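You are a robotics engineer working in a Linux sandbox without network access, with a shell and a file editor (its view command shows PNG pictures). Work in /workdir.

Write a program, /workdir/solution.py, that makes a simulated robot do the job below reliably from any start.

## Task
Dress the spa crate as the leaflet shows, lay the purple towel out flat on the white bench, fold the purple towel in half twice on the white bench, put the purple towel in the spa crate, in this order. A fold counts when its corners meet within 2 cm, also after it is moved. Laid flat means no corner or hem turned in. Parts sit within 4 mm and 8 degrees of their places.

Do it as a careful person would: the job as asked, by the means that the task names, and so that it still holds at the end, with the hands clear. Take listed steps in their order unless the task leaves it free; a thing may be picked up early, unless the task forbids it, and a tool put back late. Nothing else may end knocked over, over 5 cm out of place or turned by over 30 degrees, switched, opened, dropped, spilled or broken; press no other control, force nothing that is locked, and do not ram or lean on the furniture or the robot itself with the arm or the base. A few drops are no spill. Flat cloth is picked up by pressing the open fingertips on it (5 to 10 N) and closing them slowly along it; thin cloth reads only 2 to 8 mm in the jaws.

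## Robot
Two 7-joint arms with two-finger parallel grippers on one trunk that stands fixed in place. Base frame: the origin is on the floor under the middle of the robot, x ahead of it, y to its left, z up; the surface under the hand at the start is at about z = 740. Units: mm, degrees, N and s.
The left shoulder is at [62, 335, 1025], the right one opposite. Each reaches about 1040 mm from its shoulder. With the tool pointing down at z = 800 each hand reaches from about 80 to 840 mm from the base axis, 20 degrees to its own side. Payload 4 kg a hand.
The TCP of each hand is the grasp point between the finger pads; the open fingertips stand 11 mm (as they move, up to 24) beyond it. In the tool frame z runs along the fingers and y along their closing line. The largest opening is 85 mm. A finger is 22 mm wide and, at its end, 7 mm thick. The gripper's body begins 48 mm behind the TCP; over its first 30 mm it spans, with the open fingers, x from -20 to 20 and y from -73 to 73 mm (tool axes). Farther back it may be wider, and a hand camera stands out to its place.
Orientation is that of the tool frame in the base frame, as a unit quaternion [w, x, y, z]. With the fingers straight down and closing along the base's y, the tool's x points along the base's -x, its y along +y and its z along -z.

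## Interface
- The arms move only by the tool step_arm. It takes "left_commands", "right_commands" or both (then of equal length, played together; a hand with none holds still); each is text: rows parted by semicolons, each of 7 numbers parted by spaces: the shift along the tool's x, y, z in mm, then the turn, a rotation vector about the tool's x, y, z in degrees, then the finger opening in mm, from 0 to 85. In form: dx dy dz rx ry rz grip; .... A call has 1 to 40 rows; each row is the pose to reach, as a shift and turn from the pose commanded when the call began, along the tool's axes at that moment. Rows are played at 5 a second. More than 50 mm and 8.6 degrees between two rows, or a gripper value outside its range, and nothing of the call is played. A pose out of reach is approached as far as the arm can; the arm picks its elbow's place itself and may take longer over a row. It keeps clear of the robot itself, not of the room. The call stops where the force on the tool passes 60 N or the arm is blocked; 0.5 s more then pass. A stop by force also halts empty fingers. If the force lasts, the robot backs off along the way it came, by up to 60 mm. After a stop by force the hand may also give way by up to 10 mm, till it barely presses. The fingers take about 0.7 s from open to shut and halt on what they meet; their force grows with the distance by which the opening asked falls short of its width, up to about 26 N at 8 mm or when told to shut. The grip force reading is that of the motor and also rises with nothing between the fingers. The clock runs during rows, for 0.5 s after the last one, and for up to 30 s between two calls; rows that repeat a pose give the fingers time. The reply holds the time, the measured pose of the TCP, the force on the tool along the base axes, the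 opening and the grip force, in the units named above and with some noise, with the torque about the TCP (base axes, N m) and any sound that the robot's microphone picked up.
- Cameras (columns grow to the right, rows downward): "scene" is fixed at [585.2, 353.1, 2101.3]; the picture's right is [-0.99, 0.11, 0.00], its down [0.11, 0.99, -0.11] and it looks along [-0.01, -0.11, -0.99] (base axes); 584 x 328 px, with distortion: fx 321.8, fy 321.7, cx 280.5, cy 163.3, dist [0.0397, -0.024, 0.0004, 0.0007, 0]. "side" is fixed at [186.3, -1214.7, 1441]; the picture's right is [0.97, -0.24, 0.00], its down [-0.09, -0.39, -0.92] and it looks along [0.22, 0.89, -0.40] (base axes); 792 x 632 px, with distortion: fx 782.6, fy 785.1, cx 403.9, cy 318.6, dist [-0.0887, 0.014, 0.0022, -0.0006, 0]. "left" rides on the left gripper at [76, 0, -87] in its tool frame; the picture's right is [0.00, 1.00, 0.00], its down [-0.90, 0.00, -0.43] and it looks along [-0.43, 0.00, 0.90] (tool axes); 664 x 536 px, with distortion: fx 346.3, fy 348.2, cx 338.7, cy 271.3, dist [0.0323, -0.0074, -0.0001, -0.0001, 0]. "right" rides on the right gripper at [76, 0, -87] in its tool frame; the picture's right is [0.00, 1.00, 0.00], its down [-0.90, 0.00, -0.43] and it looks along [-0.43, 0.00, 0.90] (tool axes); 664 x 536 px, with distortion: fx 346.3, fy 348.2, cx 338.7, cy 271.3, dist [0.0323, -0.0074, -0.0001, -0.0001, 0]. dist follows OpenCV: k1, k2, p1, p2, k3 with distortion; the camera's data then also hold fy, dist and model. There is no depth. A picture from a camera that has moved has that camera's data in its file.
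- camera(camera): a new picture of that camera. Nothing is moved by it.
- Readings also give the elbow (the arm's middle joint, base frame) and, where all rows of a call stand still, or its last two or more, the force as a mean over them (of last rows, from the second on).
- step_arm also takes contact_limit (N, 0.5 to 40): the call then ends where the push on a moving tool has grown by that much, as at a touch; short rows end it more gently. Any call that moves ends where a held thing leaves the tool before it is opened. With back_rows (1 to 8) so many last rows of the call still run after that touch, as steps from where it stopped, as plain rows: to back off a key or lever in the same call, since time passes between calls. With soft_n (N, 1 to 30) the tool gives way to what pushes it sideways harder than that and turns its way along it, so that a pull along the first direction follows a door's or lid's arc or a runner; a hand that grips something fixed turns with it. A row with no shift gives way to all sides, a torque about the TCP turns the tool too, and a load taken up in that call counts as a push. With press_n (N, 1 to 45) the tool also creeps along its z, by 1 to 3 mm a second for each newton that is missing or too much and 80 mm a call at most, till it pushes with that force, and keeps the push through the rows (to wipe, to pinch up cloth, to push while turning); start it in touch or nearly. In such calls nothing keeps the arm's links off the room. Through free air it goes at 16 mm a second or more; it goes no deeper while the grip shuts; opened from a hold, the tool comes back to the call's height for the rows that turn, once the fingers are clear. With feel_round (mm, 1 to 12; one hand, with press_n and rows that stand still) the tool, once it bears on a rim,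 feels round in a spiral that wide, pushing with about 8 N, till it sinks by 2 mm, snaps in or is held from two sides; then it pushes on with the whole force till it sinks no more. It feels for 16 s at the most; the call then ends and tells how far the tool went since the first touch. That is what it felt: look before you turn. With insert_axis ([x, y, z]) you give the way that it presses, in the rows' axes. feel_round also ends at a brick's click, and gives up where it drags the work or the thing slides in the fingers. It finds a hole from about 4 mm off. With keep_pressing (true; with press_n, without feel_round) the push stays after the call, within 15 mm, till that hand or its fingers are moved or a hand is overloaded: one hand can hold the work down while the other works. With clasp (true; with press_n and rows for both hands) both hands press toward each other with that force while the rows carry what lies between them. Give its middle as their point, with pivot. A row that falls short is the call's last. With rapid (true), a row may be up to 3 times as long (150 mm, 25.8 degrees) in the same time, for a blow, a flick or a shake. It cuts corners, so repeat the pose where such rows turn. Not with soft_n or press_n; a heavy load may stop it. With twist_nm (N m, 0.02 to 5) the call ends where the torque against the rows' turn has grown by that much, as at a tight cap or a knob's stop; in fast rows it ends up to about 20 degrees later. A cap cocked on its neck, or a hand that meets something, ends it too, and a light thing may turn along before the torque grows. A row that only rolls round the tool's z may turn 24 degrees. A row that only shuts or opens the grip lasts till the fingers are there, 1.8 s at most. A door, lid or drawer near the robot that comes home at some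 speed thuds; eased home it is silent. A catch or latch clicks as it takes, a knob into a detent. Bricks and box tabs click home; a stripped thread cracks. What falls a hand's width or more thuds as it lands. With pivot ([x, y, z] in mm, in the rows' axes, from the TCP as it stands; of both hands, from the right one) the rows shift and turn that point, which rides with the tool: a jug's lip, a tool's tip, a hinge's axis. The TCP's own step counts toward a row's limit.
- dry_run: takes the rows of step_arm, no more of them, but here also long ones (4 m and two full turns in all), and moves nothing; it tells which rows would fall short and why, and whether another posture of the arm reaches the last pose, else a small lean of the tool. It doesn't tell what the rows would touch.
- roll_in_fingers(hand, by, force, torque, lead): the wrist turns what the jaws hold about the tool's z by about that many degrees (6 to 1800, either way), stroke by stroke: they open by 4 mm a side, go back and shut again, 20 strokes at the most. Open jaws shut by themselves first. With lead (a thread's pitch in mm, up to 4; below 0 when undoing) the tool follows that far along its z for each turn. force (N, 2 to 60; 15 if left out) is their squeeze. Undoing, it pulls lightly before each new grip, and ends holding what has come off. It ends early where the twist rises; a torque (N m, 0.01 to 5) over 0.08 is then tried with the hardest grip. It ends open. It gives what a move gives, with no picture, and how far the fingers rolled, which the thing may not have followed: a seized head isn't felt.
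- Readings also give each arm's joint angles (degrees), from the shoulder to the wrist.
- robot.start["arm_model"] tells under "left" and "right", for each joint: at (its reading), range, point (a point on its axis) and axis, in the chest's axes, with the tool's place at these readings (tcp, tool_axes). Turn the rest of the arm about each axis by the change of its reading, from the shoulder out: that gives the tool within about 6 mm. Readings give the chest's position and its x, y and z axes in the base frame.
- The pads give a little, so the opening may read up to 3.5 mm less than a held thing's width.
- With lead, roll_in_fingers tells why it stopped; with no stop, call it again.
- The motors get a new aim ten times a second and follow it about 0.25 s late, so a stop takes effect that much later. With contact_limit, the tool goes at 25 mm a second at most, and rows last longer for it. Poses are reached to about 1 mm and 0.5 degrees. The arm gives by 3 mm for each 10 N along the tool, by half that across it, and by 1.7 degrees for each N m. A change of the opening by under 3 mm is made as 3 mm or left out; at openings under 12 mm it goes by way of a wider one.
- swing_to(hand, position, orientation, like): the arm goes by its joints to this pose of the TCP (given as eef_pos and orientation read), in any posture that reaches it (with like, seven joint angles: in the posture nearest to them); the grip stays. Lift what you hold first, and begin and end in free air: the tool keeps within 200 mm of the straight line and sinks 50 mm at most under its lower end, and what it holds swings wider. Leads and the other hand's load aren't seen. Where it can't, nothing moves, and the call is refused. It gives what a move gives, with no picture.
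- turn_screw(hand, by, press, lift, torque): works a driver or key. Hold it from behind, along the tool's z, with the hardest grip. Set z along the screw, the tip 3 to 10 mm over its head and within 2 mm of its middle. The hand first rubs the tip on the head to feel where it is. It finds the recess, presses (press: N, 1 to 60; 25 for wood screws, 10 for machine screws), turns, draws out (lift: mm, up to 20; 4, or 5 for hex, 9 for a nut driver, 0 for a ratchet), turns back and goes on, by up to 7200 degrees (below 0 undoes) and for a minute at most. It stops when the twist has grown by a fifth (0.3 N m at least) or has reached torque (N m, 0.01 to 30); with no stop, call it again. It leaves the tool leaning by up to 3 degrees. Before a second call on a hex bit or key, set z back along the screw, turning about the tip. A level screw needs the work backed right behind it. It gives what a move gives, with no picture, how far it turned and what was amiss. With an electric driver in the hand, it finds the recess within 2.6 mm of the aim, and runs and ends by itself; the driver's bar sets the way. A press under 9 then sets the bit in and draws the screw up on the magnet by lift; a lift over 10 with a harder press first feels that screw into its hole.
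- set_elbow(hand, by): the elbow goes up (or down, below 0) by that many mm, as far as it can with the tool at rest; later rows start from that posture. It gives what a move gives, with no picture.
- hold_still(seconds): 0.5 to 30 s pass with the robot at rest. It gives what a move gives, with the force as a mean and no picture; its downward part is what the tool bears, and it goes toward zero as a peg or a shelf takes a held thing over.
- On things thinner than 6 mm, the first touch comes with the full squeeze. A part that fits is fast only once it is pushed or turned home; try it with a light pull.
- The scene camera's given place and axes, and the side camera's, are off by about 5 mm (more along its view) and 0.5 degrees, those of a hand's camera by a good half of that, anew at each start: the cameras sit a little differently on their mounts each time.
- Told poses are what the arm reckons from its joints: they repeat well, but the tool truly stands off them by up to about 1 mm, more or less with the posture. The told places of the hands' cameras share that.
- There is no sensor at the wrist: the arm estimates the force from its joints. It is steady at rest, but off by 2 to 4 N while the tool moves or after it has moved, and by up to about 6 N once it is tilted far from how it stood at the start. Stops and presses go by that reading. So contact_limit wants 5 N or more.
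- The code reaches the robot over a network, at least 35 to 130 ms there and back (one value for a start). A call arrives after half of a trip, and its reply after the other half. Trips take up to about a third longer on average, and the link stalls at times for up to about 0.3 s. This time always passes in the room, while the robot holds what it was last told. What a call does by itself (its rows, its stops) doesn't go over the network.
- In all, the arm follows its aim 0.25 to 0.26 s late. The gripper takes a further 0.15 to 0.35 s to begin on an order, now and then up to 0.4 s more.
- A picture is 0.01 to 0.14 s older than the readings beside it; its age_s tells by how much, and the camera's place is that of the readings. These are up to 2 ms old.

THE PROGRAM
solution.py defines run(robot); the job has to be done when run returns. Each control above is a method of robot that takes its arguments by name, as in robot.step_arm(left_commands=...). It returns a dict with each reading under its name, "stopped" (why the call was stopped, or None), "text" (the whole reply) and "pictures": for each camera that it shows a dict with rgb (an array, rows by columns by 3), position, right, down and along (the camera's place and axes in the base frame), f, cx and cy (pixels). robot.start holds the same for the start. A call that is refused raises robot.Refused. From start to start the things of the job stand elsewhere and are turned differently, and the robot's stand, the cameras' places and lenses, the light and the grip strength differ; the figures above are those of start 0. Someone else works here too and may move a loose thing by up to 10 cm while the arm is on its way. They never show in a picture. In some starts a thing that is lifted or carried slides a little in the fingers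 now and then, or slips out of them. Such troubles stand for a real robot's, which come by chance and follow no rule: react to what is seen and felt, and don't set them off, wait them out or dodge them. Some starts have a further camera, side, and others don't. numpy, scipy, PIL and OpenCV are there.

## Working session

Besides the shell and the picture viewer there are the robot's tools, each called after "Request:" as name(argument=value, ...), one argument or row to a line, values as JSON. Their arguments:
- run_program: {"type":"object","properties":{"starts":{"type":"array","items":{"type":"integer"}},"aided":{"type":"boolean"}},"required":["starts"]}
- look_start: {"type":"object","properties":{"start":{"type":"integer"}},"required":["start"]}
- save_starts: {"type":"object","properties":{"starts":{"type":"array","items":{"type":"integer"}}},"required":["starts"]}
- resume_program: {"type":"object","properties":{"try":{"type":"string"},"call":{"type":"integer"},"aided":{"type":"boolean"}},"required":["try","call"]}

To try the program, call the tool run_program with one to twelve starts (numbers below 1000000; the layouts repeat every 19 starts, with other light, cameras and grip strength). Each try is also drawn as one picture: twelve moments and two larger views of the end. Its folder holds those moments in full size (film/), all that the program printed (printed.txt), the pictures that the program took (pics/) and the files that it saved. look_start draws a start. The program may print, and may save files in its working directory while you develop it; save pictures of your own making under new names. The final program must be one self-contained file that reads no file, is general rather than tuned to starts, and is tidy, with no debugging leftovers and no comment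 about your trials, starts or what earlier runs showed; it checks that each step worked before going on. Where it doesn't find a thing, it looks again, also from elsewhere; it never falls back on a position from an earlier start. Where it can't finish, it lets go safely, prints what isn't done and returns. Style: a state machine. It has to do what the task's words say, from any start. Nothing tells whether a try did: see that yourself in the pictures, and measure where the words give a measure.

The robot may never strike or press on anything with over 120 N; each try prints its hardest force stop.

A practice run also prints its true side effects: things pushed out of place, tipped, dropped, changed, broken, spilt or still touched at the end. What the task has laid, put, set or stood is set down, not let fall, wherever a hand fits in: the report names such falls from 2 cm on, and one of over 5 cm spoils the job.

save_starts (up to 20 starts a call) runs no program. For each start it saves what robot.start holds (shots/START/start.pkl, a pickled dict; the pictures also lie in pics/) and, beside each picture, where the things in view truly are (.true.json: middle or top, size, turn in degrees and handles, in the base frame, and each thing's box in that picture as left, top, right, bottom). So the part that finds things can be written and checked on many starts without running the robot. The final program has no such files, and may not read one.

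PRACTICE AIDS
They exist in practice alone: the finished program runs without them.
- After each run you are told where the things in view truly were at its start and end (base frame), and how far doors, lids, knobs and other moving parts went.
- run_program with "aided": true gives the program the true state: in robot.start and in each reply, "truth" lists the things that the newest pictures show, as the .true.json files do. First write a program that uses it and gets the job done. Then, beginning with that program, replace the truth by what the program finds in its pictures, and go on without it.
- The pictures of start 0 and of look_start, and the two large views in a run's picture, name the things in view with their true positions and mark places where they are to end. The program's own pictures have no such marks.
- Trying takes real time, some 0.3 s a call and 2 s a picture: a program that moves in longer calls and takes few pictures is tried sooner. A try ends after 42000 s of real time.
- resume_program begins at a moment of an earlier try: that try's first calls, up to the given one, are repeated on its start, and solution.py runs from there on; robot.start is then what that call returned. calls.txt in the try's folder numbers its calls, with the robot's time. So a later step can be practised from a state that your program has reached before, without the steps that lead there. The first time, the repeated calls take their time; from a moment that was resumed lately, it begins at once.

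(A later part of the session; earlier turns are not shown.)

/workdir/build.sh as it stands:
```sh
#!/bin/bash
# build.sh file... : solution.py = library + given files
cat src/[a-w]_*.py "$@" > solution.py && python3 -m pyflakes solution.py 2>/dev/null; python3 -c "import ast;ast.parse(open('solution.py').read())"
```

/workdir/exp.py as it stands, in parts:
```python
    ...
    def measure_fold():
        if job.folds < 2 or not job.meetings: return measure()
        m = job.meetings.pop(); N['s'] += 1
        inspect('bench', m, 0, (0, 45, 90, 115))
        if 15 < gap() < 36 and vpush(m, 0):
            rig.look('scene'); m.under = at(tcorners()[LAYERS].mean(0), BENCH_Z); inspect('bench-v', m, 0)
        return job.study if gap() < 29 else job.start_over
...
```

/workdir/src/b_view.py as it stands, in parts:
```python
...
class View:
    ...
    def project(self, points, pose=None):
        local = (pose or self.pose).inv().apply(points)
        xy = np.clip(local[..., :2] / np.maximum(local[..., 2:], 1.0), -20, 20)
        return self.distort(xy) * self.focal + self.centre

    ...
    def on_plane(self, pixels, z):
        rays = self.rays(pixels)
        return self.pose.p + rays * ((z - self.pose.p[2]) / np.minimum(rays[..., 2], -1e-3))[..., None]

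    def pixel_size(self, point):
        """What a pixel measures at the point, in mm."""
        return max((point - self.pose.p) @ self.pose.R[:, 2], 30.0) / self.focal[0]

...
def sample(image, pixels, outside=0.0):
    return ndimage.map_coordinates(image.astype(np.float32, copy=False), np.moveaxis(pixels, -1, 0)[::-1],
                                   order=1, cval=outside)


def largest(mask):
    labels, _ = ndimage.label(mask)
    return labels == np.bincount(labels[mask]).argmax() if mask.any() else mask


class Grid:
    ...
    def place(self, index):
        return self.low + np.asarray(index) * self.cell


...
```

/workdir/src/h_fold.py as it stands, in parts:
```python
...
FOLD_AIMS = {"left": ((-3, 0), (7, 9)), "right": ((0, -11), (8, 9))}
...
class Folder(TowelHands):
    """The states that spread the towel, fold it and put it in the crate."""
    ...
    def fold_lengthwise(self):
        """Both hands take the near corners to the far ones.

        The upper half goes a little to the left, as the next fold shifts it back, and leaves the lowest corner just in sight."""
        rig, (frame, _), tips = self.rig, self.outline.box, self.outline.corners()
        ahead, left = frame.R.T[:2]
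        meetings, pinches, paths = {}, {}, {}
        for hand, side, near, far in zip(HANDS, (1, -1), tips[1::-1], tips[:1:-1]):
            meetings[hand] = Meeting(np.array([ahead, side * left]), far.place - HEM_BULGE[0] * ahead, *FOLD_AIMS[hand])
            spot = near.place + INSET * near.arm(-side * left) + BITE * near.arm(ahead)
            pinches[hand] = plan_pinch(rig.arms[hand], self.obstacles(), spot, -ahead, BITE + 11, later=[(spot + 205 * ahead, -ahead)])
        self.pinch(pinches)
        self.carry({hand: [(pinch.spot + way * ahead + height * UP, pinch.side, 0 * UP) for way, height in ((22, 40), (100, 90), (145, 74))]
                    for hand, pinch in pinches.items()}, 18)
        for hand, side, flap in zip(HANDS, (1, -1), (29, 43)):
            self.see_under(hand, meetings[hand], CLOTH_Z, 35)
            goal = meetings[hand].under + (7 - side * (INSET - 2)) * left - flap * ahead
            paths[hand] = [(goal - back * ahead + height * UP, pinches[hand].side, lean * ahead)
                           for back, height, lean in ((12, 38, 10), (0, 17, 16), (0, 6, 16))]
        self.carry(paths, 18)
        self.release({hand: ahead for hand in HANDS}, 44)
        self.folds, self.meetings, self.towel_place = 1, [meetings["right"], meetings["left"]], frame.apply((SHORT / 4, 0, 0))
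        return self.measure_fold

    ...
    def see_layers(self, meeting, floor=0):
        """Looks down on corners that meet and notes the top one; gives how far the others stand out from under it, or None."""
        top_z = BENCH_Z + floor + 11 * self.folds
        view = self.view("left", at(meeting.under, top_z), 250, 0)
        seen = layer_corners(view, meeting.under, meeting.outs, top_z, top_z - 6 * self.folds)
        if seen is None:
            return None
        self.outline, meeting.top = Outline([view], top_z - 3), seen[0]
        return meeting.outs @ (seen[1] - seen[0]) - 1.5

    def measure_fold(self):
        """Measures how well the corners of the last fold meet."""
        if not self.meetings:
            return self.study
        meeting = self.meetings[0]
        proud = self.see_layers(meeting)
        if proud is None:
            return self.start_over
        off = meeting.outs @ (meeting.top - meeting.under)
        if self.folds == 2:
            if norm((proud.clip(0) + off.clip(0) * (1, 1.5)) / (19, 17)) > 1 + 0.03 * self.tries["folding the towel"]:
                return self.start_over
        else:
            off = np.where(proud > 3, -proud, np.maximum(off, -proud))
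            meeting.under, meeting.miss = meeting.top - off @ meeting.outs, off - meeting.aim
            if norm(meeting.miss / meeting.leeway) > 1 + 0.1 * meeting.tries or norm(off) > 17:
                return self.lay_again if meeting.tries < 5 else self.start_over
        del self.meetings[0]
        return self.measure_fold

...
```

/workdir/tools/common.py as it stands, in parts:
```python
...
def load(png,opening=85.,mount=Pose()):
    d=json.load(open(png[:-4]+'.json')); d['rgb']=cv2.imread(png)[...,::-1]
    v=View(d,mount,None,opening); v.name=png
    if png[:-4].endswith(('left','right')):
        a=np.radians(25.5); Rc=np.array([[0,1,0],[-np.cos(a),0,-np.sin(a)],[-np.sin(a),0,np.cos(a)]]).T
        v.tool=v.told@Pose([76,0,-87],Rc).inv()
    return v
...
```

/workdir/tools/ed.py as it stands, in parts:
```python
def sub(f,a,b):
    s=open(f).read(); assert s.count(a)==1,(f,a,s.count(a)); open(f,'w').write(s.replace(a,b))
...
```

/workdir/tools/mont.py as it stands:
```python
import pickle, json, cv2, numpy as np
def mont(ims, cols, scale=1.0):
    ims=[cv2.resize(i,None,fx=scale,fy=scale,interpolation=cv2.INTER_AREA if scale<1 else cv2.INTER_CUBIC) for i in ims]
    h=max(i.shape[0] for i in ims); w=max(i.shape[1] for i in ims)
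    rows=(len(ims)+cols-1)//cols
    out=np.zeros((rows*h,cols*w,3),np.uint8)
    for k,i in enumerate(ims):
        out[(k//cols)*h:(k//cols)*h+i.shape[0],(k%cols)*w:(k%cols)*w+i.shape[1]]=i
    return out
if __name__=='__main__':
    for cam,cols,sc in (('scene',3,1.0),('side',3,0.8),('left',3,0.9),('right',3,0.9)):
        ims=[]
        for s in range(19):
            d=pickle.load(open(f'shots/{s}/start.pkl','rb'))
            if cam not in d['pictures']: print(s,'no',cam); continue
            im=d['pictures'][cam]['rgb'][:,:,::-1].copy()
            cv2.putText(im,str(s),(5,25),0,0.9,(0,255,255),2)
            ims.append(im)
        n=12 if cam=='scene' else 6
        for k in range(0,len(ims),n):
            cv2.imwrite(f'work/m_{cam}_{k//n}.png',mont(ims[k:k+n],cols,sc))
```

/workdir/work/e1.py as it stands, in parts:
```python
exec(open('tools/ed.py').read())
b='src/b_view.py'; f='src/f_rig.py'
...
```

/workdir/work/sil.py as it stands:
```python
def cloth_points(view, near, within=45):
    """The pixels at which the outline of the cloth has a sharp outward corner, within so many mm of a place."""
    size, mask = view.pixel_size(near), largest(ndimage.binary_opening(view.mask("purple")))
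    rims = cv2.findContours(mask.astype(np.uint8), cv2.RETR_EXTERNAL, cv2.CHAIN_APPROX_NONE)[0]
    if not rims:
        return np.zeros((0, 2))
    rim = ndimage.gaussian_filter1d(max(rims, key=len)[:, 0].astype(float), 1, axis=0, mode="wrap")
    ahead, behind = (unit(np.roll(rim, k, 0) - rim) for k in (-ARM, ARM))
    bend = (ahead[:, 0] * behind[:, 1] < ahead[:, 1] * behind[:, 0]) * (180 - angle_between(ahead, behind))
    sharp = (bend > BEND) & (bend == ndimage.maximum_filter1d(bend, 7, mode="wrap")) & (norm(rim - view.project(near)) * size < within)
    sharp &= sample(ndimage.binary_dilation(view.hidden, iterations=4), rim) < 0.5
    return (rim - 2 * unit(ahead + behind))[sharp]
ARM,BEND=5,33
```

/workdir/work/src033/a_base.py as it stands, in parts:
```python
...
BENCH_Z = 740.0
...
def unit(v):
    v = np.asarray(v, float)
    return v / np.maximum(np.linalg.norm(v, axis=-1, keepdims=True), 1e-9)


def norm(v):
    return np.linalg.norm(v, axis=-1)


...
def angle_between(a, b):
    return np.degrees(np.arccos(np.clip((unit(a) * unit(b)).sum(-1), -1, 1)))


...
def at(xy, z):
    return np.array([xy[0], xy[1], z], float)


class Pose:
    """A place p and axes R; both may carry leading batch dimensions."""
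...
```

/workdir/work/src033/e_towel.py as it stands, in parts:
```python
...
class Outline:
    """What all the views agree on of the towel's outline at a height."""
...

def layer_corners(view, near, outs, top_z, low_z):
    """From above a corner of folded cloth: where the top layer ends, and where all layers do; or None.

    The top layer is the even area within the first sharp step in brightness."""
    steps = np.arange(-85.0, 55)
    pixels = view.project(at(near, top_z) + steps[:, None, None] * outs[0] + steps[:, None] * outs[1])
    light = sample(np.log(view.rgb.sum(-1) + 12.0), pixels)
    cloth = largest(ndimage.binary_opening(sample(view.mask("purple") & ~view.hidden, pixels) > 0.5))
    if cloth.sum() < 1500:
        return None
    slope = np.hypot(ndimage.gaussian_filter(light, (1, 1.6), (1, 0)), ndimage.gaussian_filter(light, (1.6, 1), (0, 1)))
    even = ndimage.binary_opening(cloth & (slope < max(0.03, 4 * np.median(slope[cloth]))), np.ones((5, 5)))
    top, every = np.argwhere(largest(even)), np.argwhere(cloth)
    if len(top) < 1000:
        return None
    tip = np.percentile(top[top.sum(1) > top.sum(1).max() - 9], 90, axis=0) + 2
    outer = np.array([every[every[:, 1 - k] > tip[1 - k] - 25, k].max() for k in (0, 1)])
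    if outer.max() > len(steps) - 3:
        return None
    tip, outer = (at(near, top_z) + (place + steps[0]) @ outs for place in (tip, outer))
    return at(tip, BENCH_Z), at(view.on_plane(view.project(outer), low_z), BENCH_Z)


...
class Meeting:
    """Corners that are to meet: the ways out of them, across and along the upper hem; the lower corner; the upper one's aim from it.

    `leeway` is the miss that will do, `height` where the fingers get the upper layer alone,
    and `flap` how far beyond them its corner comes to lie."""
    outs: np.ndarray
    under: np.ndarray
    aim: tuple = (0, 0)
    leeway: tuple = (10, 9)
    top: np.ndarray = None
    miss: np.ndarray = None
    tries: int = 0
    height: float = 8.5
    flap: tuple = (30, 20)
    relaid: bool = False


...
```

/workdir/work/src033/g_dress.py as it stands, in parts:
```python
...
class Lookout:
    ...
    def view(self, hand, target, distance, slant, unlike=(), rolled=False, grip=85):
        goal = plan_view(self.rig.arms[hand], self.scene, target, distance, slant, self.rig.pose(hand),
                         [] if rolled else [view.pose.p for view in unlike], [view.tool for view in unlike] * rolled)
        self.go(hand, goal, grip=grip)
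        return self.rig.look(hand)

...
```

View /workdir/work/a.png

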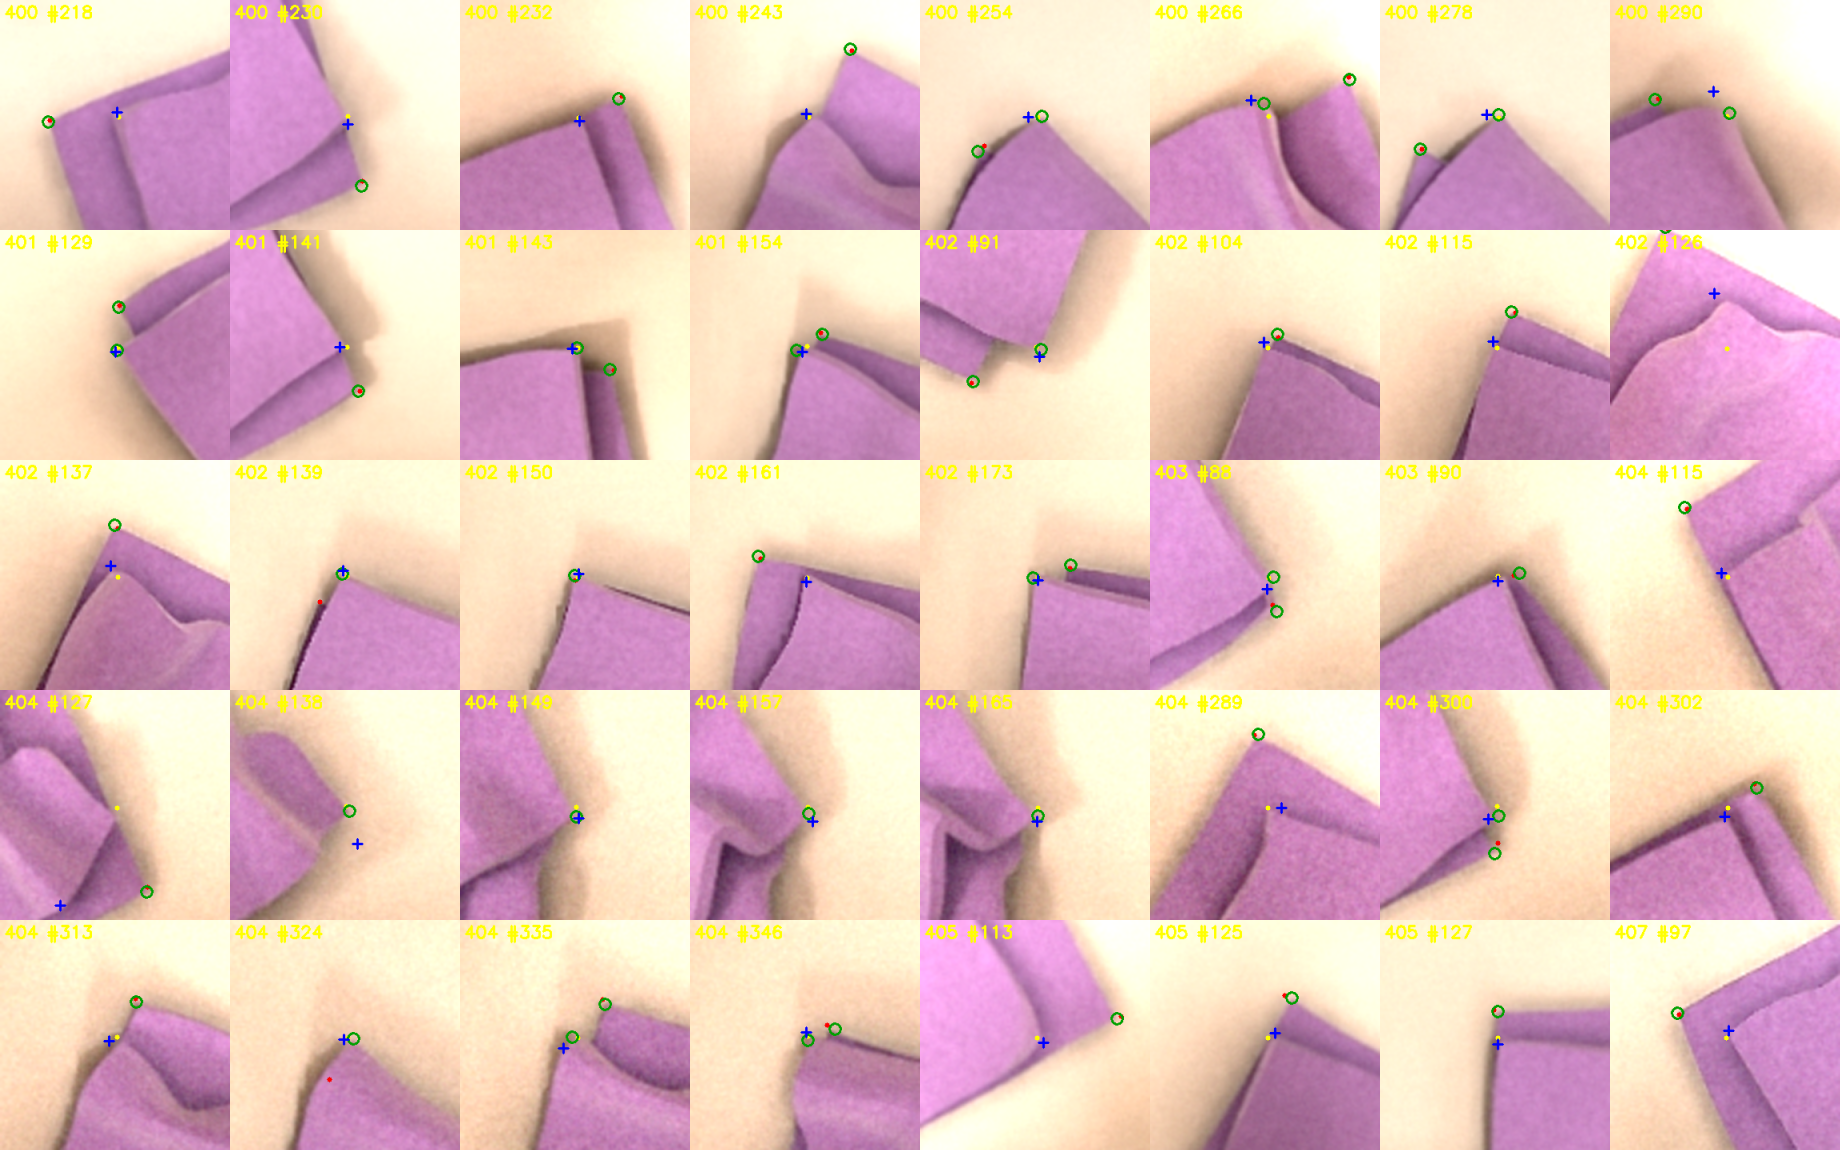

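```bash
cd /workdir; cat > tools/f1ev2.py <<'E'
exec(open('/workdir/tools/common.py').read()); exec(open('/workdir/work/sil.py').read())
D=pickle.load(open('/workdir/work/f1.pkl','rb')); E=[]
for d in D:
    v=load(d['f'],d['opening'],Pose(*d['mount'])); k=d['k']; outs=d['outs']
    seen=layer_corners(v,d['under'],outs,751,745)
    if not seen: continue
    top=seen[0]; proud=outs@(seen[1]-seen[0])-1.5; true=outs@(k[1]-k[0])
    off=outs@(top-d['under']); old=np.where(proud>3,-proud,np.maximum(off,-proud))
    P=sorted((at(p,740) for p in v.on_plane(cloth_points(v,at(top,748),45),747)),key=lambda p:norm(p-top))
    if P and norm(P[0]-top)<7 and (len(P)>1 or proud.max()<3): top=P.pop(0)
    off=outs@(top-d['under']); new=outs@(top-P[0]) if P else np.where(proud>3,-proud,np.maximum(off,-proud))
    E.append((norm(old-true),norm(new-true),*(new-true)))
    if max(E[-1][:2])>5: print(d['run'][-3:],d['n'],true.round(),'old',old.round(),'new',new.round(),len(P))
E=np.array(E); print(np.median(E,0),np.percentile(E[:,:2],[75,90],axis=0))
E
python tools/f1ev2.py
```

```text
400 254 [ 15. -10.] old [18. -5.] new [ 18. -11.] 1
400 266 [-26.  -1.] old [-26.  10.] new [-26.   4.] 1
400 278 [ 18. -16.] old [ 22. -11.] new [ 19. -15.] 1
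400 290 [ 13. -14.] old [ 3. -6.] new [-0.  7.] 3
401 129 [  6. -10.] old [ 17. -10.] new [  7. -11.] 1
401 143 [-9.  8.] old [-9. -1.] new [-9.  8.] 1
402 91 [ 12. -17.] old [ 23. -12.] new [ 14. -17.] 1
402 104 [ 1. -4.] old [ 7. -3.] new [5. 1.] 0
402 115 [  0. -11.] old [15. -9.] new [  1. -10.] 1
402 126 [-32. -22.] old [-20. -10.] new [-21. -10.] 1
402 137 [ -6. -12.] old [ -1. -10.] new [ -4. -11.] 1
402 139 [ 9. -6.] old [13. -4.] new [1. 0.] 1
402 150 [ 1. -1.] old [ 2. 11.] new [ 2. 12.] 0
404 127 [  2. -23.] old [-25.  -7.] new [-24.  -8.] 1
404 138 [74. 12.] old [30. -0.] new [-2.  9.] 1
404 149 [ 64. -25.] old [ 12. -19.] new [0. 1.] 1
404 157 [ 67. -28.] old [ 12. -19.] new [-0.  3.] 1
404 165 [ 64. -26.] old [ 11. -24.] new [-1.  2.] 1
404 300 [ 5. -9.] old [-1. -6.] new [ 6. -9.] 1
405 125 [ -2. -13.] old [ 4. -9.] new [ -1. -11.] 1
407 108 [ -4. -16.] old [-17. -10.] new [-15. -13.] 1
407 119 [ 32. -15.] old [27.  1.] new [ 32. -15.] 1
407 141 [30. -7.] old [23.  4.] new [31. -6.] 1
407 152 [-16. -24.] old [  2. -16.] new [  3. -18.] 1
408 122 [-2.  4.] old [3. 3.] new [5. 2.] 0
409 119 [ 16. -12.] old [23. -9.] new [ 16. -12.] 1
409 130 [ 1. -5.] old [3. 1.] new [1. 5.] 0
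409 143 [6. 1.] old [14. -2.] new [14. -2.] 0
409 154 [-0.  6.] old [ 2. 13.] new [ 2. 14.] 0
409 165 [-1.  3.] old [4. 6.] new [5. 6.] 0
415 116 [ 6. -6.] old [ 2. -3.] new [ 6. -6.] 1
415 119 [2. 4.] old [8. 4.] new [7. 4.] 0
415 142 [-13. -14.] old [-15.  -8.] new [-16.  -9.] 1
416 225 [-27. -14.] old [-25.  -8.] new [-27. -10.] 1
416 248 [-10. -14.] old [-12.  -9.] new [-12. -10.] 1
[4.64 2.48 0.19 1.19] [[ 8.29  5.47]
 [16.81 16.8 ]]
```

```bash
cd /workdir; python - <<'E'
exec(open('tools/ed.py').read())
sub(t,'''def layer_corners(view, near, outs, top_z, low_z):''','''def cloth_points(view, near, within=45):
    """The pixels at which the cloth's outline has a sharp point, within so many mm of a place."""
    mask = largest(ndimage.binary_opening(view.mask("purple")))
    rims = cv2.findContours(mask.astype(np.uint8), cv2.RETR_EXTERNAL, cv2.CHAIN_APPROX_NONE)[0]
    if not rims:
        return np.zeros((0, 2))
    rim = ndimage.gaussian_filter1d(max(rims, key=len)[:, 0].astype(float), 1, axis=0, mode="wrap")
    ahead, behind = (unit(np.roll(rim, k, 0) - rim) for k in (-5, 5))
    bend = (ahead[:, 0] * behind[:, 1] < ahead[:, 1] * behind[:, 0]) * (180 - angle_between(ahead, behind))
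    sharp = (bend > 33) & (bend == ndimage.maximum_filter1d(bend, 7, mode="wrap"))
    sharp &= norm(rim - view.project(near)) * view.pixel_size(near) < within
    sharp &= sample(ndimage.binary_dilation(view.hidden, iterations=4), rim) < 0.5
    return (rim - 2 * unit(ahead + behind))[sharp]


def layer_corners(view, near, outs, top_z, low_z):''')
sub(t,'''    top: np.ndarray = None
''','''    top: np.ndarray = None
    others: tuple = ()
''')
sub(h,'''        self.outline, meeting.top = Outline([view], top_z - 3), seen[0]
        return meeting.outs @ (seen[1] - seen[0]) - 1.5
''','''        top, proud = seen[0], meeting.outs @ (seen[1] - seen[0]) - 1.5
        points = view.on_plane(cloth_points(view, at(top, top_z)), top_z - 4)
        points = sorted((at(point, BENCH_Z) for point in points), key=lambda point: norm(point - top))
        if points and norm(points[0] - top) < (7 if len(points) > 1 or proud.max() < 3 else 4):
            top = points.pop(0)
        self.outline, meeting.top, meeting.others = Outline([view], top_z - 3), top, points
        return proud
''')
sub(h,'''            off = np.where(proud > 3, -proud, np.maximum(off, -proud))
''','''            off = meeting.outs @ (meeting.top - meeting.others[0]) if meeting.others else np.where(proud > 3, -proud, np.maximum(off, -proud))
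''')
sub(h,'''[meetings["right"], meetings["left"]]''','''list(meetings.values())''')
E
./build.sh src/x_dbg.py exp.py; python tools/names.py | grep -v unused; python work/mock3.py 400 100 | tail -2
cat > tools/t1.py <<'E'
exec(open('/workdir/tools/common.py').read())
D=pickle.load(open('/workdir/work/f1.pkl','rb'))
for d in D[::9]:
    v=load(d['f'],d['opening'],Pose(*d['mount'])); j=Folder.__new__(Folder); j.folds=1; j.view=lambda *a: v
    m=Meeting(d['outs'],d['under'],*FOLD_AIMS['left']); j.meetings=[m]; s=j.measure_fold(); print(s.__name__, m.miss+m.aim, d['outs']@(d['k'][1]-d['k'][0]))
E
python tools/t1.py
```

```text
END t=158 real=2 T 421,177,8 415,183,13 413,186,19 429,191,25 open 0.25 top 25 gaps 01:9 02:12 03:16 12:4 13:16 23:17

lay_again [-19.71  -4.78] [-18.21  -6.2 ]
lay_again [  1.35 -13.67] [  2.94 -13.01]
lay_again [ 2.46 12.46] [ 0.91 -1.08]
lay_again [ 12.12 -19.38] [ 66.65 -27.53]
lay_again [-22.56  -4.97] [-24.05  -6.83]
lay_again [-13.87  -1.69] [-13.04  -0.25]
lay_again [ 2.36 14.02] [-0.04  6.  ]
measure_fold [-7.37  5.56] [-7.59  3.79]
```

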